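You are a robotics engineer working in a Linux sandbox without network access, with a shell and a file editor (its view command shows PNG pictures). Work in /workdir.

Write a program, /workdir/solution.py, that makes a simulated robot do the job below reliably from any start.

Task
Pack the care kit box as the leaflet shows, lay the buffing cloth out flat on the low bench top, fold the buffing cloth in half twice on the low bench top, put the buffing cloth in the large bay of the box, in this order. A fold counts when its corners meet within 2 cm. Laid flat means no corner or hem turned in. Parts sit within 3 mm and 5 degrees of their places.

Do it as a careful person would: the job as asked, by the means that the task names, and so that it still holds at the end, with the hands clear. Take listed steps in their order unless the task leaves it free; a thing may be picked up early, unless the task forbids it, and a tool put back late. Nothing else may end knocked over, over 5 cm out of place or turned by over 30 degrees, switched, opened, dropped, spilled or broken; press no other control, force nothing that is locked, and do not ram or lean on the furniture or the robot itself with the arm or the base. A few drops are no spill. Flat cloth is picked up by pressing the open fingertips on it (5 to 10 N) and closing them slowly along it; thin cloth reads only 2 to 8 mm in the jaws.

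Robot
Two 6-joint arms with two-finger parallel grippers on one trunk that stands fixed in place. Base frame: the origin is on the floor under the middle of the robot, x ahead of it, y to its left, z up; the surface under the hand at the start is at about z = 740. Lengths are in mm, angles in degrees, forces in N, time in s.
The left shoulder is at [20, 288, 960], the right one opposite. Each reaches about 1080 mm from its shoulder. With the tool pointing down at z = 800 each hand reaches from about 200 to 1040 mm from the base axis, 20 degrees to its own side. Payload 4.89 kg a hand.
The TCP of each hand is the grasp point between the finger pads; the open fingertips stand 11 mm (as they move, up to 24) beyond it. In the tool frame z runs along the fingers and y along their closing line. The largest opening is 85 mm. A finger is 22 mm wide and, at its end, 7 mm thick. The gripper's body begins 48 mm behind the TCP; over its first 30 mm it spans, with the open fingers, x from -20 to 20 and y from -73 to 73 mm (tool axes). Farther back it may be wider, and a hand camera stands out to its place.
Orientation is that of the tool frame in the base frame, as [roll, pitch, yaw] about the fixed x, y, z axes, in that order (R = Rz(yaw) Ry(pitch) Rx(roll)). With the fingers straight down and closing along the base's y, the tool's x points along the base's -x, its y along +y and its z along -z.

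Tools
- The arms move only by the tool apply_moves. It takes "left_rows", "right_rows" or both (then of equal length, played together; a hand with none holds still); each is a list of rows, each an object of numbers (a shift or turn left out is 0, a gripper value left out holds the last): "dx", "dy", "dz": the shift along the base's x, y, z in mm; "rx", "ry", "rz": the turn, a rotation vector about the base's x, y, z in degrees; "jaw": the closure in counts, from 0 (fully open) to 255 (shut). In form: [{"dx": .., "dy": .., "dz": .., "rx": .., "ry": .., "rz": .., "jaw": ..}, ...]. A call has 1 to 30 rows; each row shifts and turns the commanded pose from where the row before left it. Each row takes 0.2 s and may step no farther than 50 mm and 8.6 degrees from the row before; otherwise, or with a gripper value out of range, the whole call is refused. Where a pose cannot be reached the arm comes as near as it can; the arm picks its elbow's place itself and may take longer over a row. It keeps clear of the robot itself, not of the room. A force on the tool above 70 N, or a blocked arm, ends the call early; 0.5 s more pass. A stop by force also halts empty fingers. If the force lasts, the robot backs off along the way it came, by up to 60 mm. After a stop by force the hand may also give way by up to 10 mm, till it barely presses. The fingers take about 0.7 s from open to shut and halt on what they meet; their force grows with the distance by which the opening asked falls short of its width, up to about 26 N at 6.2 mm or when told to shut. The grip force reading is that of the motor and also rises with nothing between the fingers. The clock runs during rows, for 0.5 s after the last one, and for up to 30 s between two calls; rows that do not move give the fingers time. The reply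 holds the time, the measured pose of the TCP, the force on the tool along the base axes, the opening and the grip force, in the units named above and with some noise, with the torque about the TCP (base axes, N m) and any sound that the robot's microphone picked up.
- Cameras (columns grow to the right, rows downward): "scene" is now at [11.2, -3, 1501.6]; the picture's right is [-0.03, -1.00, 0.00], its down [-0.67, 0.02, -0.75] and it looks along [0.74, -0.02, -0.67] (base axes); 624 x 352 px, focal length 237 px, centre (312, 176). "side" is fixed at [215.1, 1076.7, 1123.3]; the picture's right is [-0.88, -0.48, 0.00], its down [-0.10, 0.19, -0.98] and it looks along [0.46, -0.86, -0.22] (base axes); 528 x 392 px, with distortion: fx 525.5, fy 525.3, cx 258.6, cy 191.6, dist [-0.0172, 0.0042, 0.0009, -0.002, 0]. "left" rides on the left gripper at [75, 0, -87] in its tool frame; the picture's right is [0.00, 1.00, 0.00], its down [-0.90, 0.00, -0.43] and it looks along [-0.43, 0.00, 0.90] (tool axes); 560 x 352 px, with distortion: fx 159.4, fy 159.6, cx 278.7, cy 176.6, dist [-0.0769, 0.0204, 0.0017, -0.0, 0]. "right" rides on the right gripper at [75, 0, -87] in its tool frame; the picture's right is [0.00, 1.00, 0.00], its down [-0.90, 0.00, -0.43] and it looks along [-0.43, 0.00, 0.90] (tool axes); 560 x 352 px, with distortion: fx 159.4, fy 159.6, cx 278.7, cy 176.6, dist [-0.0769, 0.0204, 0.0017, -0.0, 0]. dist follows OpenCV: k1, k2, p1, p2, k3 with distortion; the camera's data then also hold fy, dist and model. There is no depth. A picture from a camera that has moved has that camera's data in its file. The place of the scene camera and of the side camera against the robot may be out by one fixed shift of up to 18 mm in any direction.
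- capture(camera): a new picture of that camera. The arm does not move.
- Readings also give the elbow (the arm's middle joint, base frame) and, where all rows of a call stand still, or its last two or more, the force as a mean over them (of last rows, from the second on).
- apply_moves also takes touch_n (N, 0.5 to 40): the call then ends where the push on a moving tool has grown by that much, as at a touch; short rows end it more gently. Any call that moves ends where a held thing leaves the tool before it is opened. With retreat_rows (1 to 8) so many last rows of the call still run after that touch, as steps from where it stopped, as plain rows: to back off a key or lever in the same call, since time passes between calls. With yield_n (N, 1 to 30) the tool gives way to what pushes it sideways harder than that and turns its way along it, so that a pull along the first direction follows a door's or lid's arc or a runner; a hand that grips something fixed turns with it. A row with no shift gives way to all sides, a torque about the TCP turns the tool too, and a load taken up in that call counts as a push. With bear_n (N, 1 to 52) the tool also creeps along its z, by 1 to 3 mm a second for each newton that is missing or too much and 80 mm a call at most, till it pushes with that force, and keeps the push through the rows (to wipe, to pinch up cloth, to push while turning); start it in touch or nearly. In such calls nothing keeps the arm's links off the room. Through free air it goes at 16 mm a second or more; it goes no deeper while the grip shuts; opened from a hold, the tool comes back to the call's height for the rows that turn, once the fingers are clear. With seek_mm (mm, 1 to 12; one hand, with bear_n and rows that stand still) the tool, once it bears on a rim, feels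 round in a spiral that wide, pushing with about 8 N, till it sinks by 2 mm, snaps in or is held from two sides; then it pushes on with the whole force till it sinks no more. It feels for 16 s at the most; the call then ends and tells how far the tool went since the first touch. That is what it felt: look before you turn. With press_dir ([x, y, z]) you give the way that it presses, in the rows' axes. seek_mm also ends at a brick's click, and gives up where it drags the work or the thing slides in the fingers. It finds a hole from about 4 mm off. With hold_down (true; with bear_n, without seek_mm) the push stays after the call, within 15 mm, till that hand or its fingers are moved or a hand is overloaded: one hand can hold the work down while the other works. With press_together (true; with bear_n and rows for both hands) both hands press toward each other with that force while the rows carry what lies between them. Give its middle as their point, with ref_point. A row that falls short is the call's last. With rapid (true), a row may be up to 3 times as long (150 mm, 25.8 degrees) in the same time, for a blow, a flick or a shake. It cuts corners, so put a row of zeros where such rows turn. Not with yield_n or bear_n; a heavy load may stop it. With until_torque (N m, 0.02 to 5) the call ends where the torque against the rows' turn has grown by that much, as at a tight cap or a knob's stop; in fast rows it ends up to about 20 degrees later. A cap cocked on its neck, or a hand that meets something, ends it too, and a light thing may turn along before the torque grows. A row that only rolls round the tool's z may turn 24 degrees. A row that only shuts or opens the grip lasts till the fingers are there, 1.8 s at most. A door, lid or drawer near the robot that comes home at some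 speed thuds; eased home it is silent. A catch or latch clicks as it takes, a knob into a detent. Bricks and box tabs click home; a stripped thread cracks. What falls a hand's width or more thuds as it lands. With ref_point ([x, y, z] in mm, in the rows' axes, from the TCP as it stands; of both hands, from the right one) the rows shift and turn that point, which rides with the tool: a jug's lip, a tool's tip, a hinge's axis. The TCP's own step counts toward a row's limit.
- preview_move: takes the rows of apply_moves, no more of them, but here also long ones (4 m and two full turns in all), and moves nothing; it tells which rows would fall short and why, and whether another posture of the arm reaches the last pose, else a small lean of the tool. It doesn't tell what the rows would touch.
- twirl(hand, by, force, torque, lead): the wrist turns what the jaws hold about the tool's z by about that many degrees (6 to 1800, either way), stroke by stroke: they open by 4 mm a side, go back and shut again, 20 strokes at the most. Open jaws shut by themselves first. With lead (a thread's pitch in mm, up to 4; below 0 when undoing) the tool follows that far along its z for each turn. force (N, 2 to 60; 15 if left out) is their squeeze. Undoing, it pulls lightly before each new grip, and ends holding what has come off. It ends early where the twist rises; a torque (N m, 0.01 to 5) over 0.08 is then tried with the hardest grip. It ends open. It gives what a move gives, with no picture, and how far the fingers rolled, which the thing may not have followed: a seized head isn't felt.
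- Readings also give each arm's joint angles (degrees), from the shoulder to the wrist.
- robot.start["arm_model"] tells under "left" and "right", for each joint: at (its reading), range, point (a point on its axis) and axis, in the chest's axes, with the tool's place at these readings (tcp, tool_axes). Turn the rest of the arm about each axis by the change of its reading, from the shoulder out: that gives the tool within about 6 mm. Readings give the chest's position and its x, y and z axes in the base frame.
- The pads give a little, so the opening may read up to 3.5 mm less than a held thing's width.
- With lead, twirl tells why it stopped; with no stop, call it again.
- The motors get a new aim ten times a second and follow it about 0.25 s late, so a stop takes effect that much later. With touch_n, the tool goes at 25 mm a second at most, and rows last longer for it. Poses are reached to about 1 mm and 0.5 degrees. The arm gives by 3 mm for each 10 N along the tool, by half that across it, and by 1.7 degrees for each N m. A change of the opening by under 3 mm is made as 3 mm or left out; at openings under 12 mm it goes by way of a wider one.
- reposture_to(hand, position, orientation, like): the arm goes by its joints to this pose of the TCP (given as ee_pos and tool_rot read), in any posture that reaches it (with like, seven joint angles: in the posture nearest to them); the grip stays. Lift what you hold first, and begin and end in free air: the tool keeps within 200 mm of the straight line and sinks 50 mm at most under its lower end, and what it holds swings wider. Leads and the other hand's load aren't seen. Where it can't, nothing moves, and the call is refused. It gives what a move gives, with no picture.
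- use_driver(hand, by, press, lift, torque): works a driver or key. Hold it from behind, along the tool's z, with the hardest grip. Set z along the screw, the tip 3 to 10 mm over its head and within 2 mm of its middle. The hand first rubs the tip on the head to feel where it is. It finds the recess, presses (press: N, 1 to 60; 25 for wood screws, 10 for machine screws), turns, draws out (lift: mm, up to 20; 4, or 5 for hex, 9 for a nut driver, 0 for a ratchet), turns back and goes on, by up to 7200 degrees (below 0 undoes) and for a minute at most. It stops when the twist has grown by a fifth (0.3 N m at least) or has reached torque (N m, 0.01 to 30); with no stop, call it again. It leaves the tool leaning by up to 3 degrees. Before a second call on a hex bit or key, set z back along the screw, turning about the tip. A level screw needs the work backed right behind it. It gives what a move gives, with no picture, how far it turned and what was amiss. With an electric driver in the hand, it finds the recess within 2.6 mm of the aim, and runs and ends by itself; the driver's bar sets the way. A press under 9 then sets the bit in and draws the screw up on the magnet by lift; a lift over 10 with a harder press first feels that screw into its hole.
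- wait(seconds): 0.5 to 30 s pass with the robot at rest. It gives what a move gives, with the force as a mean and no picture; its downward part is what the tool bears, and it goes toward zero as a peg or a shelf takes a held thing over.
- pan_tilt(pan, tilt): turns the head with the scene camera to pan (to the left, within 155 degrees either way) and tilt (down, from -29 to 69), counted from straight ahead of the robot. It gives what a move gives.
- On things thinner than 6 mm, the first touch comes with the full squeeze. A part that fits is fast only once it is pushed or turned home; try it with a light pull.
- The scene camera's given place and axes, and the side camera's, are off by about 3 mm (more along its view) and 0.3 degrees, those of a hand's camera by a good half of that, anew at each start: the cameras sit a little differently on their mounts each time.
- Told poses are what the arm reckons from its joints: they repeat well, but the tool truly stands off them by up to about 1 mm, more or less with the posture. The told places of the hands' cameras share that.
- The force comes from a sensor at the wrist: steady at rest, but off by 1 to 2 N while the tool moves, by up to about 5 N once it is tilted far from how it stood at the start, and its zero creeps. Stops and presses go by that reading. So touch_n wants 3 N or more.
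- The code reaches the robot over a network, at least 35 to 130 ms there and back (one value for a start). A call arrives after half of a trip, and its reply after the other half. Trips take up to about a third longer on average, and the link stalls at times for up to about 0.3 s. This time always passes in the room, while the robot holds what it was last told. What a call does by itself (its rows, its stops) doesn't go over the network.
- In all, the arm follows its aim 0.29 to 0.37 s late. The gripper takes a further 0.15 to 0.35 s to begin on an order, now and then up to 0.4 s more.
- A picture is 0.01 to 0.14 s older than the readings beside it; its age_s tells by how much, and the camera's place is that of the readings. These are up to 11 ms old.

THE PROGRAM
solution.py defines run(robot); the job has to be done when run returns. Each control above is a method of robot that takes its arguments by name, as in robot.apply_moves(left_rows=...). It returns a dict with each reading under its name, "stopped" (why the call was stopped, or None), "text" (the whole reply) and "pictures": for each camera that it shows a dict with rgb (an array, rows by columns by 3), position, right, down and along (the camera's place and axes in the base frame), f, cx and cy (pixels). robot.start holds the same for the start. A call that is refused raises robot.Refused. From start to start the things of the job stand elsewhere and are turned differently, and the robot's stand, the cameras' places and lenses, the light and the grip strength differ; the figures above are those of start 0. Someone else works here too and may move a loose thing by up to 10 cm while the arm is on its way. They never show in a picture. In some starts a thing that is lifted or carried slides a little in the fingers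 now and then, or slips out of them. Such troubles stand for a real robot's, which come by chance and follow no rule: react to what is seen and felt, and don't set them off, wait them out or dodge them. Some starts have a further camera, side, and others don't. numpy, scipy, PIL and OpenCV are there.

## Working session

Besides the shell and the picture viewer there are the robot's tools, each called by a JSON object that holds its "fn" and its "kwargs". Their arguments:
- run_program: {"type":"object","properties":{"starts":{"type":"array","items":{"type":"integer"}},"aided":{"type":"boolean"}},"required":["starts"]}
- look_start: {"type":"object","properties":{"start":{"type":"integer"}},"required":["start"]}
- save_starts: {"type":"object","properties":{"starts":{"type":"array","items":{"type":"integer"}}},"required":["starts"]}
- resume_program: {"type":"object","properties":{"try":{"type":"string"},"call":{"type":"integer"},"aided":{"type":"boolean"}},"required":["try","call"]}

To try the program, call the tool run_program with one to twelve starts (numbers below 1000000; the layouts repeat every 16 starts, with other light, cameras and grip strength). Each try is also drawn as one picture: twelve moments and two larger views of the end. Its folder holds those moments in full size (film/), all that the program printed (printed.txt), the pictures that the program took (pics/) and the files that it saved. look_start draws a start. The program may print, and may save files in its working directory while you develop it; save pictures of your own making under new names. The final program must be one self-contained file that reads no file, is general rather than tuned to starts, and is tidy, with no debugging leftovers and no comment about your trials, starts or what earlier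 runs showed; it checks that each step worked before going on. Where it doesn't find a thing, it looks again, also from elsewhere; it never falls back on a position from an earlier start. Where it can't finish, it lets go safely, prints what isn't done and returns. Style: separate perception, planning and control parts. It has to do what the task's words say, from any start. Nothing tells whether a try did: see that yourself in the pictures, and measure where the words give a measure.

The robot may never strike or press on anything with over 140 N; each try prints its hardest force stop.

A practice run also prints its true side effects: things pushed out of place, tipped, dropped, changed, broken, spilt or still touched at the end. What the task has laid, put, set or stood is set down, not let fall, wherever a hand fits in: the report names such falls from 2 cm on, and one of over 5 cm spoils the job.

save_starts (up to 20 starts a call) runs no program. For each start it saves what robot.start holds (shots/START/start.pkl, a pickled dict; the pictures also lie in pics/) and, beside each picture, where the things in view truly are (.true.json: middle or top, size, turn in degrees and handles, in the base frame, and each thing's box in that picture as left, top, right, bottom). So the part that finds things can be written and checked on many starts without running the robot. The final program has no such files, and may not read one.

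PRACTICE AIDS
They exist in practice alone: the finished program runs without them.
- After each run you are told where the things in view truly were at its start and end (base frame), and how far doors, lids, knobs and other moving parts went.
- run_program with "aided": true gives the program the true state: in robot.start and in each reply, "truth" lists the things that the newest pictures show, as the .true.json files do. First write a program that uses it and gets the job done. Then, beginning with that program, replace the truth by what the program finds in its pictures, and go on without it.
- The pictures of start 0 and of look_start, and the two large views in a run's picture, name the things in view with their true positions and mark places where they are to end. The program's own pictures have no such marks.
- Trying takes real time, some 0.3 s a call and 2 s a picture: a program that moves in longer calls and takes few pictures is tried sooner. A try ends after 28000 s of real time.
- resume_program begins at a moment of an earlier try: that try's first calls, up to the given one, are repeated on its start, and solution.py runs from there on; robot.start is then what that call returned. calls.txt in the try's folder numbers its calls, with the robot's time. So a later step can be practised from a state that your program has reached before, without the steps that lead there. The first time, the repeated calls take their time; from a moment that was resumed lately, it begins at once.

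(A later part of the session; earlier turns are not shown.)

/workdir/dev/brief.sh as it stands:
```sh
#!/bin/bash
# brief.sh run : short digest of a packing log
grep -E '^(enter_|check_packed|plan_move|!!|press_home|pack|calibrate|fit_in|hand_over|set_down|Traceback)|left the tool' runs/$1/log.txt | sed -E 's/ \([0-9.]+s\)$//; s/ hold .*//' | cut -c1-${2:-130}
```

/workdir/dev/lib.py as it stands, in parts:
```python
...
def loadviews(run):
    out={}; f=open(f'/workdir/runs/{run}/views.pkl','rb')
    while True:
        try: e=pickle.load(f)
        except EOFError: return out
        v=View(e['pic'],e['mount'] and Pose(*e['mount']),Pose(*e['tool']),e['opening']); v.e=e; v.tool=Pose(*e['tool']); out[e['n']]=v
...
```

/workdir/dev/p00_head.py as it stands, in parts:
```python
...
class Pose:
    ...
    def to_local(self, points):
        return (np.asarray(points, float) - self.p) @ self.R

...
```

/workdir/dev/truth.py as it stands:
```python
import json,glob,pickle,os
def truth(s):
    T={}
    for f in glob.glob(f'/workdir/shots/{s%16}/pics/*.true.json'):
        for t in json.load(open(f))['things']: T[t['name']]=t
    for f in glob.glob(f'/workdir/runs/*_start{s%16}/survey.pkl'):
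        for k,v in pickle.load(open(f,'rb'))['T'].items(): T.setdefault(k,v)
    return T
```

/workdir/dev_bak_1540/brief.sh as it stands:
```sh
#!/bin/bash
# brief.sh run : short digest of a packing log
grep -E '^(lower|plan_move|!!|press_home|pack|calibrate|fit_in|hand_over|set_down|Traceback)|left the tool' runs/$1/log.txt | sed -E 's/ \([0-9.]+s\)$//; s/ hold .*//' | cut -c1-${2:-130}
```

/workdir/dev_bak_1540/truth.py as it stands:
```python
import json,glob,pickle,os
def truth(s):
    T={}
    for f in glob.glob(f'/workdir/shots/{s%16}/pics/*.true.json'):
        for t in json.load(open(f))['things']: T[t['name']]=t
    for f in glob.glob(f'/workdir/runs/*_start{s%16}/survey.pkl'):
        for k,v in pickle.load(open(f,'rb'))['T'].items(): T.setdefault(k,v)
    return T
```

{"fn": "run_program", "kwargs": {"starts": [7,11,8,12], "aided": true}}

```text
start 7: the program ran to its end; ended at 1142 s after 616 calls; force stops 0; side effects: none; picture: runs/044_start7/film.png
truly, at the start (base frame, mm): care kit box middle [771.0, 127.0, 756.0], turned -8.0 degrees; box divider middle [647.0, -459.0, 762.0], turned 79.0 degrees; well rack middle [747.0, -521.0, 767.0], turned -80.0 degrees; board oil bottle middle [833.0, -581.0, 794.0], turned 79.0 degrees; beeswax tin middle [829.0, -450.0, 769.0], turned 158.0 degrees; wax applicator middle [916.0, -381.0, 754.0], turned 3.0 degrees; sanding cork middle [941.0, -538.0, 776.0], turned -114.0 degrees; buffing cloth middle [802.0, -215.0, 757.0], its own corners [[697.0, -238.0, 741.0], [794.0, -238.0, 741.0], [890.0, -140.0, 741.0], [781.0, -205.0, 776.0]], 19% lying open; low bench top top [1010.0, -200.0, 740.0], turned -90.0 degrees; large bay of the box top [767.0, 97.0, 746.0], turned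 -8.0 degrees
truly, at the end (base frame, mm): care kit box middle [769.0, 307.0, 756.0], turned 90.0 degrees; box divider middle [701.0, 307.0, 759.0], turned 90.0 degrees; well rack middle [670.0, 307.0, 764.0], turned 90.0 degrees; board oil bottle middle [670.0, 240.0, 813.0], turned 166.0 degrees; beeswax tin middle [670.0, 288.0, 788.0], turned -64.0 degrees; wax applicator middle [670.0, 337.0, 795.0], turned -166.0 degrees; sanding cork middle [670.0, 379.0, 795.0], turned -25.0 degrees; buffing cloth middle [800.0, 304.0, 749.0], its own corners [[871.0, 366.0, 752.0], [847.0, 351.0, 747.0], [875.0, 373.0, 751.0], [866.0, 375.0, 751.0]], 27% lying open; low bench top top [1010.0, -200.0, 740.0], turned -90.0 degrees; large bay of the box top [800.0, 306.0, 746.0], turned 90.0 degrees; care kit job board middle [790.0, -554.0, 750.0], turned -90.0 degrees
Stopped: DEV LIMIT t=1136. Not done: putting the cloth in the box.

start 11: the program ran to its end; ended at 864 s after 468 calls; force stops 0; side effects: none; picture: runs/044_start11/film.png
truly, at the start (base frame, mm): care kit box middle [786.0, -10.0, 756.0], turned 20.0 degrees; box divider middle [668.0, -475.0, 758.0], turned 86.0 degrees; well rack middle [750.0, -585.0, 767.0], turned -90.0 degrees; board oil bottle middle [863.0, -410.0, 758.0], turned -4.0 degrees; beeswax tin middle [826.0, -594.0, 769.0], turned 78.0 degrees; wax applicator middle [911.0, -411.0, 755.0], turned -169.0 degrees; sanding cork middle [993.0, -537.0, 753.0], turned -100.0 degrees; buffing cloth middle [818.0, -245.0, 757.0], its own corners [[681.0, -264.0, 747.0], [806.0, -286.0, 741.0], [906.0, -170.0, 741.0], [812.0, -205.0, 741.0]], 23% lying open; low bench top top [1010.0, -250.0, 740.0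], turned -90.0 degrees; large bay of the box top [797.0, -39.0, 746.0], turned 20.0 degrees; care kit job board middle [805.0, -585.0, 750.0], turned -90.0 degrees
truly, at the end (base frame, mm): care kit box middle [770.0, 82.0, 756.0], turned 92.0 degrees; box divider middle [702.0, 80.0, 759.0], turned -88.0 degrees; well rack middle [671.0, 79.0, 764.0], turned 92.0 degrees; board oil bottle middle [673.0, 10.0, 813.0], turned 18.0 degrees; beeswax tin middle [671.0, 61.0, 788.0], turned -11.0 degrees; wax applicator middle [670.0, 112.0, 797.0], turned 168.0 degrees; sanding cork middle [993.0, -537.0, 753.0], turned -100.0 degrees; buffing cloth middle [818.0, -245.0, 757.0], its own corners [[681.0, -264.0, 747.0], [806.0, -286.0, 741.0], [906.0, -170.0, 741.0], [812.0, -205.0, 741.0]], 23% lying open; low bench top top [1010.0, -250.0, 740.0], turned -90.0 degrees; large bay of the box top [801.0, 83.0, 746.0], turned 92.0 degrees; care kit job board middle [805.0, -585.0, 750.0], turned -90.0 degrees
Stopped: DEV LIMIT t=857. Not done: packing the applicator, packing the cork, laying the cloth out flat and folding it, folding the cloth again, putting the cloth in the box.

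start 8: the program ran to its end; ended at 783 s after 394 calls; force stops 0; side effects: none; picture: runs/044_start8/film.png
truly, at the start (base frame, mm): care kit box middle [872.0, 25.0, 756.0], turned -68.0 degrees; box divider middle [676.0, -416.0, 762.0], turned 102.0 degrees; well rack middle [763.0, -489.0, 767.0], turned -98.0 degrees; board oil bottle middle [878.0, -540.0, 794.0], turned 172.0 degrees; beeswax tin middle [837.0, -649.0, 759.0], turned 172.0 degrees; wax applicator middle [939.0, -519.0, 776.0], turned 46.0 degrees; sanding cork middle [925.0, -614.0, 776.0], turned 93.0 degrees; buffing cloth middle [855.0, -248.0, 759.0], its own corners [[747.0, -271.0, 741.0], [837.0, -258.0, 741.0], [967.0, -172.0, 741.0], [824.0, -279.0, 781.0]], 19% lying open; low bench top top [1010.0, -200.0, 740.0], turned -90.0 degrees; large bay of the box top [844.0, 13.0, 746.0], turned -68.0 degrees
truly, at the end (base frame, mm): care kit box middle [772.0, 90.0, 756.0], turned 90.0 degrees; box divider middle [704.0, 90.0, 759.0], turned -90.0 degrees; well rack middle [673.0, 90.0, 764.0], turned 90.0 degrees; board oil bottle middle [672.0, 22.0, 813.0], turned -99.0 degrees; beeswax tin middle [837.0, -649.0, 759.0], turned 172.0 degrees; wax applicator middle [939.0, -519.0, 776.0], turned 46.0 degrees; sanding cork middle [925.0, -614.0, 776.0], turned 93.0 degrees; buffing cloth middle [855.0, -248.0, 759.0], its own corners [[747.0, -271.0, 741.0], [837.0, -258.0, 741.0], [967.0, -172.0, 741.0], [824.0, -279.0, 781.0]], 19% lying open; low bench top top [1010.0, -200.0, 740.0], turned -90.0 degrees; large bay of the box top [803.0, 90.0, 746.0], turned 90.0 degrees; care kit job board middle [817.0, -497.0, 750.0], turned -98.0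 degrees
Stopped: the tin is not in its place (the tin or a neighbour has moved). Not done: packing the tin, packing the applicator, packing the cork, laying the cloth out flat and folding it, folding the cloth again, putting the cloth in the box.

start 12: the program ran to its end; ended at 1013 s after 502 calls; force stops 0; side effects: none; picture: runs/044_start12/film.png
truly, at the start (base frame, mm): care kit box middle [767.0, 103.0, 756.0], turned -172.0 degrees; box divider middle [663.0, -614.0, 762.0], turned 90.0 degrees; well rack middle [734.0, -511.0, 767.0], turned -91.0 degrees; board oil bottle middle [909.0, -418.0, 794.0], turned 87.0 degrees; beeswax tin middle [833.0, -418.0, 769.0], turned -146.0 degrees; wax applicator middle [863.0, -504.0, 776.0], turned -10.0 degrees; sanding cork middle [915.0, -570.0, 776.0], turned 6.0 degrees; buffing cloth middle [845.0, -203.0, 758.0], its own corners [[744.0, -231.0, 741.0], [843.0, -227.0, 741.0], [950.0, -102.0, 745.0], [819.0, -267.0, 741.0]], 24% lying open; low bench top top [1010.0, -200.0, 740.0], turned -90.0 degrees; large bay of the box top [762.0, 134.0, 746.0], turned -172.0 degrees; care kit job board middle [788.0, -512.0, 750.0], turned -92.0 degrees
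truly, at the end (base frame, mm): care kit box middle [772.0, 306.0, 756.0], turned 90.0 degrees; box divider middle [704.0, 306.0, 759.0], turned 90.0 degrees; well rack middle [673.0, 305.0, 764.0], turned 91.0 degrees; board oil bottle middle [674.0, 236.0, 813.0], turned -2.0 degrees; beeswax tin middle [673.0, 286.0, 788.0], turned 127.0 degrees; wax applicator middle [673.0, 334.0, 795.0], turned -102.0 degrees; sanding cork middle [673.0, 377.0, 795.0], turned 92.0 degrees; buffing cloth middle [802.0, 306.0, 749.0], its own corners [[870.0, 378.0, 747.0], [867.0, 377.0, 748.0], [871.0, 378.0, 749.0], [873.0, 371.0, 755.0]], 26% lying open; low bench top top [1010.0, -200.0, 740.0], turned -90.0 degrees; large bay of the box top [803.0, 306.0, 746.0], turned 90.0 degrees; care kit job board middle [789.0, -512.0, 750.0], turned -92.0 degrees
The box is packed, and the folded cloth lies in its large bay.
```

```bash
cd /workdir; dev/brief.sh 044_start8 | head -40; grep -E '^(refit_part tin|take|locate|plan_move tin)' runs/044_start8/log.txt | cut -c1-190 | head -12
```

```text
calibrate left True [0.6 2.0 -1.1][-0.19 -0.01 0.21] front 610.25
calibrate right True [2.0 -0.9 1.4][-0.12 -0.07 -0.18] front 611.25
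plan_move divider fit tool [675.3 -416.7 791.2] z[0.00 0.00 -1.00] x[-0.21 0.98 0.00] open 28
enter_box divider True off [0.20 -0.51 0.03]
fit_in True
press_home divider True [702.6 89.5 758.9] yaw 89.89 tilt 0.0 TRUE [703 90 759] y-90 t0
pack divider DONE t=185
plan_move rack fit tool [762.7 -490.3 791.4] z[0.00 0.00 -1.00] x[-0.14 -0.99 -0.00] open 72
enter_box rack True off [0.26 -0.64 5.86]
fit_in True
press_home rack True [672.9 89.5 764.0] yaw 89.95 tilt 0.0 TRUE [674 90 764] y90 t0
pack rack DONE t=235
plan_move bottle fit tool [878.2 -540.9 812.4] z[-0.01 -0.00 -1.00] x[-1.00 0.00 0.01] open 56
enter_well bottle True off [-0.15 0.34 0.49]
fit_in True
press_home bottle True [672.3 20.8 813.0] yaw 90.05 tilt 0.0 TRUE [672 22 813] y-99 t0
pack bottle DONE t=279
plan_move tin set tool [836.3 -655.1 768.4] z[0.05 0.37 -0.93] x[-0.13 -0.92 -0.38] open 60
!! take FAILED the tin or a neighbour has moved
plan_move tin set tool [836.3 -655.0 768.7] z[0.06 0.37 -0.93] x[-0.14 -0.92 -0.38] open 60
!! take FAILED the tin or a neighbour has moved
plan_move tin set tool [836.3 -654.9 767.8] z[0.06 0.37 -0.93] x[-0.14 -0.92 -0.38] open 60
!! take FAILED the tin or a neighbour has moved
plan_move tin set tool [836.3 -655.0 768.6] z[0.06 0.37 -0.93] x[-0.14 -0.92 -0.38] open 60
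!! take FAILED the tin or a neighbour has moved
plan_move tin set tool [835.8 -654.9 768.0] z[0.06 0.37 -0.93] x[-0.14 -0.92 -0.38] open 60
!! take FAILED the tin or a neighbour has moved
plan_move tin set tool [836.1 -655.0 768.3] z[0.05 0.37 -0.93] x[-0.13 -0.92 -0.38] open 60
!! take FAILED the tin or a neighbour has moved
plan_move tin set tool [836.3 -655.0 768.5] z[0.05 0.37 -0.93] x[-0.13 -0.92 -0.38] open 60
!! take FAILED the tin or a neighbour has moved
plan_move tin set tool [836.5 -654.0 765.2] z[0.07 0.50 -0.87] x[-0.13 -0.86 -0.50] open 60
!! take FAILED the tin or a neighbour has moved
plan_move tin set tool [836.1 -654.8 768.6] z[0.06 0.37 -0.93] x[-0.14 -0.92 -0.38] open 60
!! take FAILED the tin or a neighbour has moved
plan_move tin set tool [836.3 -653.9 765.3] z[0.07 0.49 -0.87] x[-0.12 -0.86 -0.50] open 60
!! take FAILED the tin or a neighbour has moved
plan_move tin set tool [836.3 -655.1 768.4] z[0.05 0.37 -0.93] x[-0.13 -0.92 -0.38] open 60
!! take FAILED the tin or a neighbour has moved
plan_move tin set tool [836.1 -654.9 768.4] z[0.05 0.37 -0.93] x[-0.14 -0.92 -0.37] open 60
refit_part tin [39, 41, 43, 45, 47] col 0.96 sup 0.37/53 NO [882.4 -595.5 765.0] yaw -42.36 tilt 159.7 TRUE [837 -649 759] y172 t90 (3.5s)
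refit_part tin [39, 41, 43, 45, 47, 49, 51, 53, 55, 57] col 0.86 sup 0.21/64 NO [883.0 -583.1 763.2] yaw -20.12 tilt 162.2 TRUE [837 -649 759] y172 t90 (7.6s)
locate  (2.6s)
take [-0.49 0.00 29.54][-0.05 -0.07 0.22] (0.2s)
locate  (4.3s)
take [-0.20 0.00 24.80][0.08 0.05 0.07] (0.2s)
locate  (2.9s)
take [0.16 0.00 17.38][-0.06 -0.06 -0.31] (0.3s)
refit_part tin [143, 145, 147, 149, 151] col 0.97 sup 0.88/112 [836.9 -649.4 759.0] yaw 82.45 tilt 90.2 TRUE [837 -649 759] y172 t90 (2.3s)
refit_part tin [153, 155] col 0.93 sup 0.92/109 [837.1 -649.7 759.7] yaw 82.11 tilt 90.1 TRUE [837 -649 759] y172 t90 (2.0s)
locate  (15.4s)
plan_move tin set tool [836.3 -655.1 768.4] z[0.05 0.37 -0.93] x[-0.13 -0.92 -0.38] open 60 hold [8.7 0.0 5.5] goal [691.2 -110.0 760.0] yaw -100.00 tilt 0.0 (0.2s)
```

```bash
cd /workdir; dev/brief.sh 044_start11 | head -70
```

```text
calibrate left True [0.3 2.3 -0.2][0.09 0.04 0.32] front 610.25
calibrate right True [-0.7 -0.2 -1.7][0.07 0.14 -0.26] front 611.25
plan_move divider hand over tool [671.9 -411.6 768.4] z[0.03 -0.14 -0.99] x[-0.07 -0.99 0.14] open 46
hand_over 
set_down 
plan_move divider fit tool [751.9 -111.5 771.5] z[0.00 0.00 -1.00] x[-1.00 -0.00 -0.00] open 28
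enter_box divider True off [0.42 -0.54 -0.57]
fit_in True
press_home divider True [703.3 87.9 759.0] yaw 90.51 tilt 0.0 TRUE [702 89 759] y-90 t180
pack divider DONE t=200
plan_move rack fit tool [750.5 -586.0 791.0] z[0.00 0.00 -1.00] x[-0.00 1.00 0.00] open 65
enter_box rack True off [-0.00 -0.69 6.84]
fit_in True
press_home rack True [672.1 88.0 763.9] yaw 90.66 tilt 0.0 TRUE [672 88 764] y91 t0
pack rack DONE t=250
plan_move bottle set tool [862.5 -412.7 770.3] z[0.12 -0.51 -0.85] x[0.14 0.86 -0.49] open 44
set_down 
plan_move bottle fit tool [691.7 -109.1 802.7] z[0.01 -0.00 -1.00] x[-1.00 -0.00 -0.01] open 56
enter_well bottle True off [0.26 -0.00 0.56]
fit_in True
press_home bottle True [673.1 18.7 813.0] yaw 90.69 tilt 0.0 TRUE [673 19 813] y17 t0
pack bottle DONE t=324
plan_move tin fit tool [826.8 -593.8 797.0] z[0.00 -0.00 -1.00] x[-1.00 -0.00 -0.00] open 60
enter_well tin True off [0.42 2.32 3.58]
fit_in True
press_home tin True [671.7 64.7 788.1] yaw 91.33 tilt 0.0 TRUE [670 65 788] y-12 t0
pack tin DONE t=380
plan_move applicator set tool [919.6 -384.8 769.4] z[0.12 -0.46 -0.88] x[-0.22 0.85 -0.48] open 46
set_down 
plan_move applicator fit tool [672.9 -107.6 802.5] z[0.00 0.00 -1.00] x[-1.00 0.00 -0.00] open 46
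enter_well applicator True off [1.54 1.31 -1.87]
fit_in True
press_home applicator False [671.5 108.5 795.1] yaw 91.67 tilt 0.0 TRUE [670 112 797] y168 t11
!! locate FAILED the applicator wasn't found
!! locate FAILED the applicator wasn't found
!! locate FAILED the applicator wasn't found
!! locate FAILED the applicator wasn't found
!! locate FAILED the applicator wasn't found
!! locate FAILED the applicator wasn't found
!! locate FAILED the applicator wasn't found
!! locate FAILED the applicator wasn't found
Traceback (most recent call last):
```

```bash
cd /workdir; grep -n "plan_move tin fit" runs/044_start11/log.txt; awk '/plan_move tin fit/{f=1} f{print} /locate FAILED/{if(f) exit}' runs/044_start11/log.txt | cut -c1-200 | grep -v "^   view" | head -130
```

```text
280:plan_move tin fit tool [826.8 -593.8 797.0] z[0.00 -0.00 -1.00] x[-1.00 -0.00 -0.00] open 60 hold [0.0 0.0 28.4] goal [672.5 68.9 788.0] yaw -89.31 tilt 0.0 (0.4s)
plan_move tin fit tool [826.8 -593.8 797.0] z[0.00 -0.00 -1.00] x[-1.00 -0.00 -0.00] open 60 hold [0.0 0.0 28.4] goal [672.5 68.9 788.0] yaw -89.31 tilt 0.0 (0.4s)
   . 182 336.4 r[826.0 -593.8 899.0] o60.1/0 F[0.3 -0.3 -0.3]  
   . 183 337.5 r[826.8 -593.9 862.7] o60.1/0 F[-0.2 1.1 0.2]  
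   . 185 338.9 r[827.1 -593.3 827.4] o60.1/0 F[-0.1 0.2 0.1]  
   . 186 341.1 r[827.4 -593.5 797.9] o60.1/0 F[-0.2 -0.1 0.4] {'touch_n': 6} 
   . 187 343.5 r[827.4 -593.6 798.0] o38.7/23 F[-0.1 -0.0 0.9]  
take [0.46 0.00 29.29][-0.07 -0.19 0.00] (0.2s)
   . 188 344.6 r[827.5 -593.8 812.2] o38.7/23 F[-0.3 0.3 -0.9]  
   . 189 351.1 r[673.8 69.1 905.1] o38.7/23 F[0.1 0.1 -0.5]  
   . 190 352.5 r[673.8 69.0 856.2] o38.7/22 F[-0.2 0.5 -0.5]  
check_hold [2.80 0.77 27.40][-0.05 3.98 0.01] sup 0.69/40 (0.1s)
refit_box True sup 0.92/232 [771.8 88.4 756.1] yaw 90.70 tilt 0.0 TRUE [770 89 756] y91 t0 (0.4s)
sight seat [673.0 68.9 788.1] yaw 90.70 tilt 0.0 rel [3.10 -1.52 40.71] 0.09 (0.5s)
check_hold [2.76 0.87 27.38][-0.04 3.98 -0.00] sup 0.69/42 (0.1s)
refit_box True sup 0.93/233 [771.8 88.4 756.2] yaw 90.71 tilt 0.0 TRUE [770 89 756] y91 t0 (0.3s)
sight seat [673.0 68.8 788.1] yaw 90.71 tilt 0.0 rel [3.11 -1.61 40.72] 0.09 (0.4s)
   . 193 354.6 r[672.3 67.5 837.8] o38.7/23 F[0.1 0.1 0.3]  
check_hold [3.28 0.64 27.37][-0.02 3.99 -0.01] sup 0.69/42 (0.1s)
refit_box True sup 0.83/193 [771.9 88.8 756.1] yaw 90.72 tilt 0.0 TRUE [770 89 756] y91 t0 (0.3s)
sight seat [673.2 69.2 788.1] yaw 90.72 tilt 0.0 rel [-0.37 0.27 22.17] -0.42 (0.4s)
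   . 195 356.6 r[672.2 67.6 830.3] o38.7/23 F[0.3 1.1 0.4] T[-0.12 0.01 -0.02] {'touch_n': 3} stopped in row 5 (right hand): the force on the tool changed by as much as was asked; the 
   . 196 359.6 r[672.1 67.7 830.2] o38.7/22 F[0.2 0.0 2.8]  
   . 197 360.6 r[672.2 68.2 829.9] o38.7/23 F[0.1 1.2 0.8] T[-0.08 0.02 -0.04] {'touch_n': 4} stopped in row 3 (right hand): the force on the tool changed by as much as was asked; the 
   . 198 368.8 r[670.0 68.1 819.2] o38.7/23 F[0.8 1.6 5.3] T[-0.09 -0.04 0.00] {'bear_n': 7, 'seek_mm': 3, 'press_dir': [0, 0, -1]} stopped in row 2 (right hand): it sank and bears again, or is held f
   . 199 370.0 r[670.1 68.1 819.2] o38.7/22 F[-0.2 0.7 1.3] T[-0.11 -0.07 -0.01] {'touch_n': 6} stopped in row 3 (right hand): the force on the tool changed by as much as was asked; the 
enter_well tin True off [0.42 2.32 3.58] (0.0s)
   . 200 371.5 r[670.0 68.1 819.2] o50.8/0 F[-0.1 0.6 0.3]  
   . 201 373.1 r[670.1 70.3 899.7] o50.8/0 F[0.1 0.8 -0.4]  
fit_in True (1.4s)
   . 202 374.8 r[673.7 69.4 914.8] o0.0/18 F[-0.1 0.5 -0.7]  
refit_box True sup 0.87/254 [770.3 85.3 756.2] yaw 91.33 tilt 0.0 TRUE [769 85 756] y91 t0 (0.3s)
   . 204 376.7 r[671.7 64.7 849.7] o0.0/18 F[0.3 0.5 0.1]  
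   . 205 378.7 r[671.7 64.8 831.7] o0.0/18 F[-0.1 0.4 1.3] T[-0.08 0.02 0.00] {'touch_n': 7} stopped in row 7 (right hand): the force on the tool changed by as much as was asked; the 
   . 206 380.0 r[671.6 64.7 900.1] o0.0/19 F[0.1 0.9 -0.7]  
press_home tin True [671.7 64.7 788.1] yaw 91.33 tilt 0.0 TRUE [670 65 788] y-12 t0 (0.5s)
pack tin DONE t=380 (6.0s)
   . 207 383.8 r[898.1 -493.5 889.9] o85.2/0 F[0.3 0.8 0.1]  
   . 209 386.6 r[958.4 -456.4 890.4] o85.2/0 F[-0.2 0.7 -0.2]  
refit_part applicator [208, 210] col 1.57 sup 0.75/62 [925.8 -409.2 756.1] yaw -75.77 tilt 96.4 TRUE [925 -408 755] y-169 t95 (1.6s)
locate  (2.5s)
plan_move applicator set tool [919.6 -384.8 769.4] z[0.12 -0.46 -0.88] x[-0.22 0.85 -0.48] open 46 hold [16.1 0.0 23.5] goal [671.2 -110.0 767.0] yaw -40.00 tilt 0.0 (0.2s)
   . 211 391.8 r[916.2 -370.4 900.4] o46.4/0 F[-0.8 0.5 -0.1]  
   . 212 393.1 r[916.7 -370.5 831.2] o46.4/0 F[-1.1 0.6 -0.1]  
   . 214 394.5 r[916.7 -371.4 797.3] o46.4/0 F[-1.0 0.8 0.0]  
   . 215 396.6 r[920.3 -384.6 770.5] o46.4/0 F[-1.2 1.1 -0.2] {'touch_n': 6} 
   . 216 398.4 r[920.3 -384.5 770.6] o26.0/23 F[-1.2 0.9 0.1]  
take [-15.82 0.00 24.08][0.04 -67.95 0.18] (0.2s)
   . 217 399.5 r[919.7 -384.3 785.9] o26.0/22 F[-1.0 1.4 -1.0]  
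   . 218 404.7 r[684.6 -120.0 816.2] o26.0/23 F[2.7 -0.3 1.0]  
check_hold [-15.70 -0.93 24.08][0.02 -67.95 0.15] sup 0.50/6 (0.1s)
   . 220 406.0 r[684.9 -119.0 798.9] o26.0/23 F[2.9 -0.3 0.9]  
   . 221 407.3 r[685.0 -118.9 791.1] o26.0/23 F[2.9 0.1 1.0] T[-0.01 0.11 0.22] {'touch_n': 4} stopped in row 2 (right hand): the force on the tool changed by as much as was asked; the 
   . 222 408.9 r[685.0 -118.9 791.1] o37.6/0 F[2.9 0.1 0.7]  
   . 223 410.6 r[706.4 -137.2 900.1] o37.6/0 F[2.9 0.2 0.2]  
set_down  (0.2s)
   . 224 413.6 r[747.7 -178.4 890.2] o84.8/0 F[-0.1 0.5 -0.1]  
   . 226 415.6 r[747.2 -38.5 889.8] o84.8/0 F[0.0 0.2 -0.4]  
refit_part applicator [225, 227] col 1.84 sup 0.62/44 [672.9 -107.5 769.1] yaw 0.00 tilt 0.2 TRUE [672 -108 767] y-100 t0 (1.3s)
locate  (2.1s)
plan_move applicator fit tool [672.9 -107.6 802.5] z[0.00 0.00 -1.00] x[-1.00 0.00 -0.00] open 46 hold [0.0 0.0 33.4] goal [670.6 112.8 795.1] yaw -88.67 tilt 0.0 (0.4s)
   . 228 419.8 r[673.0 -107.8 899.8] o46.8/0 F[0.3 1.0 -0.5]  
   . 229 420.9 r[672.7 -107.7 867.4] o46.8/0 F[-0.1 0.9 0.3]  
   . 231 422.3 r[672.6 -107.7 831.7] o46.8/0 F[0.4 0.4 -0.1]  
   . 232 424.4 r[672.3 -107.6 802.2] o46.8/0 F[0.4 0.3 0.0] {'touch_n': 6} 
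   . 233 425.9 r[672.3 -107.6 802.3] o25.6/23 F[0.2 0.6 0.3]  
take [-0.53 0.00 33.72][-0.12 -0.20 -0.00] (0.2s)
   . 234 427.1 r[673.2 -107.8 816.6] o25.6/23 F[0.4 0.7 -0.6]  
   . 235 431.8 r[670.4 113.0 867.5] o25.6/23 F[0.6 0.6 0.1]  
check_hold [1.41 1.22 33.73][-0.13 -0.20 -0.00] sup 0.68/21 (0.1s)
refit_box True sup 0.79/177 [771.3 85.5 756.1] yaw 91.22 tilt 0.0 TRUE [769 85 756] y91 t0 (0.3s)
sight seat [671.7 113.2 795.1] yaw 91.22 tilt 0.0 rel [1.46 0.10 38.68] 0.28 (0.4s)
check_hold [1.81 1.28 33.74][-0.13 -0.22 0.00] sup 0.71/22 (0.1s)
refit_box True sup 0.80/177 [771.4 85.5 756.1] yaw 91.24 tilt 0.0 TRUE [769 85 756] y91 t0 (0.3s)
sight seat [671.8 113.2 795.1] yaw 91.24 tilt 0.0 rel [1.83 0.13 38.69] 0.26 (0.4s)
   . 238 433.9 r[670.3 110.9 851.1] o25.6/22 F[0.5 0.8 -0.1]  
check_hold [2.07 0.89 36.96][-0.08 6.25 0.00] sup 0.81/26 (0.1s)
refit_box True sup 0.81/175 [771.0 85.6 756.1] yaw 91.25 tilt 0.0 TRUE [769 85 756] y91 t0 (0.3s)
sight seat [671.3 113.2 795.1] yaw 91.25 tilt 0.0 rel [-0.06 0.12 19.06] -0.24 (0.3s)
   . 240 435.4 r[670.5 115.5 853.4] o25.6/23 F[0.2 0.5 -0.8]  
check_hold [1.71 0.65 36.95][-0.08 6.26 0.00] sup 0.75/24 (0.1s)
refit_box True sup 0.64/140 [771.7 85.4 756.2] yaw 91.24 tilt 0.1 TRUE [769 85 756] y91 t0 (0.3s)
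sight seat [672.0 113.1 795.1] yaw 91.24 tilt 0.1 rel [0.16 1.03 21.34] 0.22 (0.4s)
   . 242 437.1 r[671.7 115.1 854.0] o25.6/23 F[0.0 0.8 -0.7]  
check_hold [1.93 0.42 36.94][-0.08 6.28 0.00] sup 0.77/24 (0.1s)
refit_box True sup 0.70/155 [771.1 85.4 756.2] yaw 91.27 tilt 0.0 TRUE [769 85 756] y91 t0 (0.3s)
sight seat [671.5 113.0 795.1] yaw 91.27 tilt 0.0 rel [0.04 -0.83 21.94] -0.24 (0.4s)
   . 244 438.7 r[670.6 115.3 854.6] o25.6/22 F[0.1 0.4 -0.3]  
   . 245 440.4 r[670.5 115.4 843.1] o25.6/23 F[0.2 1.7 0.7] T[-0.14 0.08 0.00] {'touch_n': 3} stopped in row 6 (right hand): the force on the tool changed by as much as was asked; the 
   . 246 443.3 r[671.3 115.1 843.3] o25.6/23 F[0.2 0.4 2.2]  
   . 247 444.5 r[671.1 115.6 843.1] o25.6/23 F[0.2 1.4 0.3] T[-0.07 0.00 -0.02] {'touch_n': 4} stopped in row 3 (right hand): the force on the tool changed by as much as was asked; the 
   . 248 461.9 r[669.6 116.5 830.2] o25.2/23 F[0.5 2.4 6.1] T[-0.08 0.03 -0.02] {'bear_n': 7, 'seek_mm': 3, 'press_dir': [0, 0, -1]} stopped in row 2 (right hand): it sank and bears again, or is held 
enter_well applicator True off [1.54 1.31 -1.87] (0.1s)
   . 249 463.2 r[669.6 116.5 830.2] o37.2/0 F[-0.1 1.0 0.1]  
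   . 250 464.6 r[670.1 119.4 899.9] o37.2/0 F[0.5 1.2 -0.7]  
fit_in True (2.1s)
   . 251 466.3 r[671.0 113.2 914.6] o0.0/18 F[0.3 0.6 -0.7]  
refit_box True sup 0.88/235 [771.3 81.6 756.1] yaw 91.67 tilt 0.0 TRUE [770 82 756] y92 t0 (0.3s)
   . 253 468.1 r[671.9 108.3 863.8] o0.0/18 F[1.1 0.7 -0.3]  
   . 254 470.1 r[672.4 108.5 848.8] o0.0/18 F[0.2 0.3 0.6] T[-0.13 0.06 -0.02] {'touch_n': 7} stopped in row 7 (right hand): the force on the tool changed by as much as was asked; the 
   . 255 471.4 r[672.1 108.7 899.4] o0.0/18 F[0.5 0.9 -0.1]  
press_home applicator False [671.5 108.5 795.1] yaw 91.67 tilt 0.0 TRUE [670 112 797] y168 t11 (0.4s)
   . 256 473.1 r[771.4 6.0 939.6] o85.2/0 F[0.2 0.6 -0.1]  
refit_box True sup 0.85/253 [770.7 81.2 755.8] yaw 91.70 tilt 0.0 TRUE [770 82 756] y92 t0 (0.4s)
   . 258 477.0 r[746.0 42.4 888.9] o85.2/0 F[0.7 0.7 0.6]  
   . 260 479.1 r[736.1 145.9 890.2] o85.2/0 F[0.2 0.0 -0.5]  
refit_part applicator [259, 261] col 2.06 sup 0.53/24 NO [669.0 106.1 783.0] yaw 25.38 tilt 11.7 TRUE [670 112 797] y168 t11 (1.2s)
   . 262 483.9 r[786.7 -167.6 943.9] o85.2/0 F[0.6 1.0 0.0]  
   . 264 486.1 r[786.1 -417.7 943.5] o85.2/0 F[0.3 1.0 0.2]  
   . 266 488.4 r[786.3 -657.6 943.3] o85.2/0 F[0.9 1.5 -0.3]  
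   . 268 490.2 r[899.2 -685.1 943.5] o85.2/0 F[0.1 0.9 0.2]  
   . 270 492.6 r[899.2 -444.7 943.6] o85.2/0 F[0.0 0.3 -0.1]  
refit_part applicator [263, 265, 267, 269, 271] col -2.00 sup 0.00/0 NO [1108.8 -752.5 767.8] yaw -72.00 tilt 72.6 TRUE [670 112 797] y168 t11 (1.3s)
refit_part cork [263, 265, 267, 269, 271] col 1.73 sup 0.77/157 [994.0 -537.6 753.5] yaw 169.70 tilt 89.9 TRUE [993 -537 753] y-100 t90 (2.6s)
   . 272 504.1 r[759.0 15.0 943.3] o85.2/0 F[0.2 0.2 0.0]  
   . 274 506.7 r[759.1 -315.3 943.7] o85.2/0 F[0.5 0.7 0.1]  
   . 276 509.1 r[759.1 -565.6 943.8] o85.2/0 F[-0.1 0.9 0.4]  
   . 278 511.0 r[899.1 -565.5 943.1] o85.2/0 F[0.2 0.8 0.0]  
   . 280 513.2 r[899.2 -315.0 943.7] o85.2/0 F[0.5 0.3 -0.3]  
refit_part applicator [263, 265, 267, 269, 271, 273, 275, 277, 279, 281] col 2.31 sup 0.50/12 NO [1115.6 -773.3 787.0] yaw -37.94 tilt 143.2 TRUE [670 112 797] y168 t11 (2.4s)
!! locate FAILED the applicator wasn't found
```

```bash
cd /workdir; cat dev/lib.py | head -60; cat dev/p14_fit.py dev/p10_view.py
```

```text
import glob,pickle,sys,os,json
sys.path.insert(0,'/workdir/dev')
for f in sorted(glob.glob('/workdir/dev/p[0-9]*.py')): exec(compile(open(f).read(),f,'exec'),globals())
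from top import grid
from truth import truth
NAMES={'box divider':DIVIDER,'well rack':RACK,'board oil bottle':BOTTLE,'beeswax tin':TIN,'wax applicator':APPLICATOR,'sanding cork':CORK,'care kit box':BOX,'care kit job board':BOARD}
def rpose(r,h): return Pose(vec(*r[h+'_ee_pos']),Rotation.from_euler('xyz',r[h+'_tool_rot'],degrees=True).as_matrix())
def mkview(e,mount=None):
    h=e.get('cam','right'); return View(e['pic'],mount,rpose(e['reading'],h),e['reading'][h+'_opening'])
def tpose(t):
    c=vec(*t['centre'])
    if 'job board' in t['name']: c[2]=744.5
    return Pose(c,turn(t['yaw']*Z)@turn(-t['tilt']*X))
def survey(s):
    d=pickle.load(open(f'/workdir/runs/008_start{s}/survey.pkl','rb')); return d['D'],d['T']
SV=(1,2,3,4,5,8,10,11)
def crop(v,c,r=40,k=4,draw=()):
    u=np.rint(v.project(c)).astype(int); im=cv2.copyMakeBorder(v.rgb[...,::-1].astype('u1'),2*r,2*r,2*r,2*r,0); u=np.clip(u,-r,v.size+r-1)
    im=cv2.resize(im[u[1]+r:u[1]+3*r,u[0]+r:u[0]+3*r],None,fx=k,fy=k,interpolation=cv2.INTER_CUBIC)
    for pts,col in draw:
        for q in np.reshape(pts,(-1,2)): cv2.circle(im,tuple(np.rint(((q-u+r+.5)*k-.5)*8).astype(int).tolist()),6,col,-1,cv2.LINE_AA,3)
    return im
def loadviews(run):
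    out={}; f=open(f'/workdir/runs/{run}/views.pkl','rb')
    while True:
        try: e=pickle.load(f)
        except EOFError: return out
        v=View(e['pic'],e['mount'] and Pose(*e['mount']),Pose(*e['tool']),e['opening']); v.e=e; v.tool=Pose(*e['tool']); out[e['n']]=v
SHAPES={s.name:s for s in (DIVIDER,RACK,BOTTLE,TIN,APPLICATOR,CORK,BOX,BOARD)}
def scene_of(v):
    sc=Scene(); sc.front=v.e['front']; sc.places={SHAPES[k]:Pose(*p) for k,p in v.e['places'].items()}; sc.packed=[SHAPES[k] for k in v.e['packed']]; return sc
def save(name,ims,cols=None):
    if isinstance(ims,list):
        cols=cols or len(ims); h=max(i.shape[0] for i in ims); w=max(i.shape[1] for i in ims)
        ims=[cv2.copyMakeBorder(i,0,h-i.shape[0],0,w-i.shape[1],0) for i in ims]
        while len(ims)%cols: ims.append(0*ims[0])
        ims=np.vstack([np.hstack(ims[i:i+cols]) for i in range(0,len(ims),cols)])
    cv2.imwrite('/tmp/'+name+'.png',ims)
bgr=lambda v: np.ascontiguousarray(v.rgb[...,::-1].astype('u1'))


# ======================================================================================
# Perception: fitting a rigid thing's edges to the pictures
# ======================================================================================
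@dataclass
class Fit:
    pose: Pose
    support: float      # share of the edges in view that the pictures bear out
    count: int          # pieces of edge that they bear out
    change: np.ndarray  # from the guess


def edge_offsets(view, pixels, normals, reach):
    """For pieces of edge: how far along its normal the picture's edge lies (pixels), and how strong that is."""
    steps = np.arange(-reach - 3, reach + 3.1, 0.5)
    lines = pixels[:, :, None] + steps[:, None] * normals[:, None, None]
    profile = view.sample(view.rgb, lines.reshape(-1, len(steps), 2)).reshape(*lines.shape[:3], 3).mean(axis=1)
    slope = ndimage.gaussian_filter1d(profile, 1.2, axis=1, order=1) * 2
    grey = slope.mean(axis=-1)
    strength = np.sqrt(grey ** 2 + 2 * ((slope - grey[..., None]) ** 2).sum(axis=-1))
    left, middle, right = strength[:, :-2], strength[:, 1:-1], strength[:, 2:]
    peaks = (middle > left) & (middle >= right) & (np.abs(steps[1:-1]) <= reach)
    merit = np.where(peaks, np.sqrt(middle) * np.exp(-(steps[1:-1] / reach) ** 2), 0)
    best = np.arange(len(pixels)), merit.argmax(axis=1)
    between = 0.5 * (left[best] - right[best]) / np.minimum(left[best] - 2 * middle[best] + right[best], -1e-6)
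    return steps[1:-1][best[1]] + 0.5 * np.clip(between, -1, 1), np.where(merit[best] > 0, middle[best], 0)


def edge_equations(view, shape, pose, others, reach):
    """Offsets of the thing's edges in a view, their weights, and how they change with a small shift and turn of it."""
    pieces = pose.to_world(shape.edges(pose.to_local(view.camera.p)))
    pieces = pieces[view.sees(pieces).all(axis=1)]
    pieces = pieces[unhidden(view, pieces[:, 1], [(shape, pose), *others])]
    pixels = view.project(pieces)
    along = pixels[:, 2] - pixels[:, 0]
    length = np.linalg.norm(along, axis=1)
    usable = (length > 1.0) & ((pixels[:, 1] > 4) & (pixels[:, 1] < view.size - 5)).all(axis=1)
    if not usable.any():
        return np.zeros(0), np.zeros(0), np.zeros((0, 2, 3))
    points, pixels, normals = pieces[usable, 1], pixels[usable], (along[usable] / length[usable, None])[:, ::-1] * (1, -1)
    offsets, strength = edge_offsets(view, pixels, normals, reach)
    rate = ((view.project(points[:, None] + 0.1 * np.eye(3)) - pixels[:, 1:2]) * normals[:, None]).sum(axis=-1) / 0.1
    return offsets, strength ** 2 / (strength ** 2 + 16), np.stack([rate, np.radians(np.cross(points - pose.p, rate))], axis=1)


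def settle(equations, slack, start):
    """The change, from start on, with which the edges lie best on those in the pictures; and the pieces that then do.
    Equations(change, reach) gives their offsets, their weights, and how the offsets go with the change."""
    change, prior = np.array(start, float), vec(*slack) ** -2.0
    for reach in (4, 3, 2.5, 2, 1.5, 1.5, 1.5):
        offsets, weights, rates = map(np.concatenate, zip(*equations(change, reach)))
        step = np.zeros(len(change))
        for _ in range(4):
            weighted = rates.T * weights / (1 + ((offsets - rates @ step) / (0.3 * reach)) ** 2) ** 2 / 0.5 ** 2
            step = np.linalg.solve(weighted @ rates + np.diag(prior), weighted @ offsets - prior * change)
        change += step
    return change, (np.abs(offsets) < 0.7) & (weights > 0.4)


def fit_edges(shape, views, guess, slack, others=(), axes=np.eye(3), start=np.zeros(6)):
    """Moves a guessed pose till the thing's edges lie on those in the views.
    Slack tells how far off the guess may be, in mm along and degrees about the axes."""
    changed = lambda change: Pose(guess.p + axes @ change[:3], turn(axes @ change[3:]) @ guess.R)

    def equations(change, reach):
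        for view in views:
            offsets, weights, rates = edge_equations(view, shape, changed(change), others, reach)
            yield offsets, weights, (rates @ axes).reshape(-1, 6)

    change, borne = settle(equations, slack, start)
    return Fit(changed(change), float(borne.sum() / max(len(borne), 1)), int(borne.sum()), change)


def best_fit(shape, views, guess, slack, others=(), axes=np.eye(3)):
    """Like fit_edges, but also begun to either side of the best fit so far, along or about each axis with much slack."""
    best = fit_edges(shape, views, guess, slack, others, axes)
    for jump in np.diag(slack)[vec(*slack) >= 3]:
        fits = [fit_edges(shape, views, guess, slack, others, axes, best.change + sign * jump) for sign in (1, -1)]
        best = max(best, *fits, key=lambda fit: fit.count * fit.support)
    return best


def fit_mount(views, guess):
    """How a hand's camera sits against its told place, from several views of the empty box; None if they don't show it."""
    mount = lambda change: Pose(change[:3], turn(change[3:6]))

    def equations(change, reach):
        box = Pose(guess.p + at_height(change[6:8], 0), turn(change[8] * Z) @ guess.R)
        for view in views:
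            view.remount(mount(change))
            offsets, weights, rates = edge_equations(view, BOX, box, (), reach)
            shifts, turns = rates[:, 0], rates[:, 1]
            about_camera = turns + np.radians(np.cross(box.p - view.camera.p, shifts))
            yield offsets, weights, np.c_[-shifts @ view.camera.R, -about_camera @ view.camera.R, shifts[:, :2], turns[:, 2]]

    starts = [np.r_[0, 0, along, np.zeros(6)] for along in (0, -4, 4)]
    change, borne = max((settle(equations, (2, 2, 3, 0.3, 0.3, 0.3, 5, 5, 2), start) for start in starts), key=lambda fit: fit[1].mean())
    return mount(change) if borne.sum() > 300 and borne.mean() > 0.8 else None


# ======================================================================================
# Perception: pictures
# ======================================================================================
def bench_grid(region, step, z=BENCH_Z):
    """Level points, in rows along x and columns along y, over a region (its low and its high corner)."""
    xs, ys = (np.arange(low, high - 1e-6, step) + step / 2 for low, high in zip(*region))
    return np.stack(np.meshgrid(xs, ys, [z], indexing="ij"), axis=-1)[:, :, 0]


class View:
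    """A picture with its camera. A hand's camera also knows which pixels its own gripper hides."""

    def __init__(self, picture, mount=None, tool=None, opening=0.0):
        self.rgb = np.asarray(picture["rgb"], np.float32)
        self.focal = vec(picture["f"], picture.get("fy", picture["f"]))
        self.centre = vec(picture["cx"], picture["cy"])
        self.lens = vec(*picture.get("dist", np.zeros(5)))
        axes = np.column_stack([picture["right"], picture["down"], picture["along"]])
        self.told = Pose(vec(*picture["position"]), Rotation.from_matrix(axes).as_matrix())
        self.remount(mount)
        self.size = np.array(self.rgb.shape[1::-1])
        self.clear = np.ones(self.rgb.shape[:2], bool) if tool is None else self._beside_gripper(tool, opening)
        self.cache = {}

    def remount(self, mount):
        """Takes over how the camera truly sits, against its told place."""
        self.calibrated = mount is not None
        self.camera = self.told @ mount if self.calibrated else self.told

    def project(self, points):
        """Pixels (column, row) of points; far outside the picture for those that the lens can't take in."""
        local = self.camera.to_local(points)
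        x, y = (local[..., i] / np.maximum(local[..., 2], 1e-3) for i in (0, 1))
        x, y = np.clip(x, -3, 3), np.clip(y, -3, 3)
        k1, k2, p1, p2, k3 = self.lens
        r2 = x * x + y * y
        gain = 1 + r2 * (k1 + r2 * (k2 + r2 * k3))
        bent = np.stack([x * gain + 2 * p1 * x * y + p2 * (r2 + 2 * x * x), y * gain + p1 * (r2 + 2 * y * y) + 2 * p2 * x * y], axis=-1)
        return np.where((r2 < 4.5)[..., None], bent * self.focal + self.centre, -1e3)

    def rays(self, pixels):
        pixels = np.asarray(pixels, float)
        matrix = np.array([[self.focal[0], 0, self.centre[0]], [0, self.focal[1], self.centre[1]], [0, 0, 1]])
        flat = cv2.undistortPointsIter(pixels.reshape(-1, 1, 2), matrix, self.lens, None, None, (cv2.TERM_CRITERIA_COUNT, 20, 0))
        return (np.c_[flat[:, 0], np.ones(len(flat))] @ self.camera.R.T).reshape(*pixels.shape[:-1], 3)

    def on_level(self, pixels, z):
        rays = self.rays(pixels)
        return self.camera.p + rays * (z - self.camera.p[2]) / np.minimum(rays[..., 2:], -1e-3)

    def _beside_gripper(self, tool, opening):
        grid = np.stack(np.meshgrid(np.arange(0, self.size[0], 4), np.arange(0, self.size[1], 4)), axis=-1) + 1.5
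        eye, rays = tool.to_local(self.camera.p), self.rays(grid) @ tool.R
        hidden = np.zeros(grid.shape[:2], bool)
        for x in (38, 28, 20, 14, 10, 5, 0, -5, -10):
            points = eye + rays * (x - eye[0]) / np.minimum(rays[..., :1], -1e-3)
            hidden |= gripper_distance(points, opening, with_camera=False) < 2.5
        return cv2.resize(hidden.astype(np.uint8), tuple(self.size), interpolation=cv2.INTER_NEAREST) == 0

    def lookup(self, image, pixels, outside=0):
        """The image's values at the nearest pixels."""
        nearest = np.rint(pixels).astype(int)
        inside = ((nearest >= 0) & (nearest < self.size)).all(axis=-1)
        column, row = np.moveaxis(np.clip(nearest, 0, self.size - 1), -1, 0)
        return np.where(inside.reshape(inside.shape + (1,) * (image.ndim - 2)), image[row, column], outside)

    def sample(self, image, pixels):
        """The image's values between the pixels, for a two-dimensional array of them."""
        return cv2.remap(image, pixels.astype(np.float32), None, cv2.INTER_CUBIC, borderMode=cv2.BORDER_REPLICATE)

    def sees(self, points):
        return self.lookup(self.clear, self.project(points), False)

    def white(self):
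        """The colour of the bench top, which is the commonest light colour at its level."""
        grid = bench_grid(((680, -800), (1100, 420)), 8)
        grid = grid[self.sees(grid)]
        colours = self.lookup(self.rgb, self.project(grid)) if len(grid) > 50 else self.rgb[self.clear]
        light = colours.min(axis=1)
        low, high = np.percentile(light, (60, 90))
        return np.median(colours[(light >= low) & (light <= high)], axis=0)

    def tones(self):
        """Each pixel's colour against the bench's: lightness, redness and blueness, as logarithms."""
        red, green, blue = np.moveaxis(np.log(cv2.GaussianBlur(self.rgb, (0, 0), 0.6) / self.white + 0.08), -1, 0)
        return np.stack([(red + green + blue) / 3, red - green, blue - green], axis=-1).astype(np.float32)
```

```bash
cd /workdir; cat > /tmp/a.py <<'EOF'
exec(open('/workdir/dev/lib.py').read())
V=loadviews('044_start11')
for n,name in [(n,'beeswax tin') for n in V if 184<=n<=203]+[(n,'wax applicator') for n in V if 230<=n<=261]:
    e=V[n].e; t=e['truth'][name]; T=Pose(*e['tool']); print(n,name,t['centre'],t['tilt'],t['yaw'],'tool',T.p.round(1),'z',T.R[:,2].round(3),'loc',T.to_local(t['centre']).round(1), e['truth']['well rack']['centre'])
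EOF
python3 /tmp/a.py
```

```text
184 beeswax tin [826.0, -594.0, 769.0] 0 78.0 tool [ 826.8 -593.9  862.7] z [-0.002 -0.007 -1.   ] loc [ 0.6  0.6 93.7] [672.0, 88.0, 764.0]
191 beeswax tin [673.0, 71.0, 827.0] 0 -12.0 tool [673.8  69.  856.2] z [-0.002  0.007 -1.   ] loc [ 1.8 -0.7 29.2] [672.0, 88.0, 764.0]
192 beeswax tin [673.0, 71.0, 827.0] 0 -12.0 tool [673.8  69.  856.2] z [-0.002  0.007 -1.   ] loc [ 1.8 -0.7 29.2] [672.0, 88.0, 764.0]
194 beeswax tin [672.0, 67.0, 809.0] 4 -12.0 tool [672.3  67.5 837.8] z [-0.001 -0.07  -0.998] loc [ 1.5 -0.3 28.8] [672.0, 88.0, 764.0]
203 beeswax tin [670.0, 65.0, 788.0] 0 -12.0 tool [673.7  69.4 914.8] z [ 0.003 -0.003 -1.   ] loc [ -4.   -4.1 126.8] [669.0, 83.0, 764.0]
230 wax applicator [672.0, -108.0, 767.0] 0 -100.0 tool [ 672.7 -107.7  867.4] z [ 0.     0.002 -1.   ] loc [  0.7  -0.5 100.4] [669.0, 83.0, 764.0]
236 wax applicator [670.0, 114.0, 832.0] 0 172.0 tool [670.4 113.  867.5] z [-0.     0.005 -1.   ] loc [ 0.8 -0.4 35.5] [669.0, 83.0, 764.0]
237 wax applicator [670.0, 114.0, 833.0] 0 172.0 tool [670.4 113.  867.5] z [-0.     0.005 -1.   ] loc [ 0.8 -0.4 34.5] [669.0, 83.0, 764.0]
239 wax applicator [670.0, 112.0, 816.0] 0 171.0 tool [670.3 110.9 851.1] z [ 0.002  0.005 -1.   ] loc [ 0.9 -0.3 35.1] [669.0, 83.0, 764.0]
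241 wax applicator [670.0, 112.0, 819.0] 6 172.0 tool [670.5 115.5 853.4] z [-0.004 -0.108 -0.994] loc [ 0.2 -0.4 34.6] [669.0, 83.0, 764.0]
243 wax applicator [671.0, 112.0, 819.0] 6 171.0 tool [671.7 115.1 854. ] z [ 0.005 -0.108 -0.994] loc [ 0.7 -0.9 35.1] [669.0, 83.0, 764.0]
252 wax applicator [669.0, 112.0, 797.0] 11 168.0 tool [671.  113.2 914.6] z [-0.     0.003 -1.   ] loc [ -1.6  -2.  117.6] [671.0, 79.0, 764.0]
257 wax applicator [670.0, 112.0, 797.0] 11 168.0 tool [771.4   6.  939.6] z [ 0.    -0.003 -1.   ] loc [ 106.9 -101.   142.2] [671.0, 79.0, 764.0]
259 wax applicator [670.0, 112.0, 797.0] 11 168.0 tool [746.   42.4 888.9] z [-0.002  0.007 -1.   ] loc [75.7 69.1 92.5] [671.0, 79.0, 764.0]
261 wax applicator [670.0, 112.0, 797.0] 11 168.0 tool [736.1 145.9 890.2] z [-0.003 -0.005 -1.   ] loc [ 40.2 -62.   93.5] [671.0, 79.0, 764.0]
```

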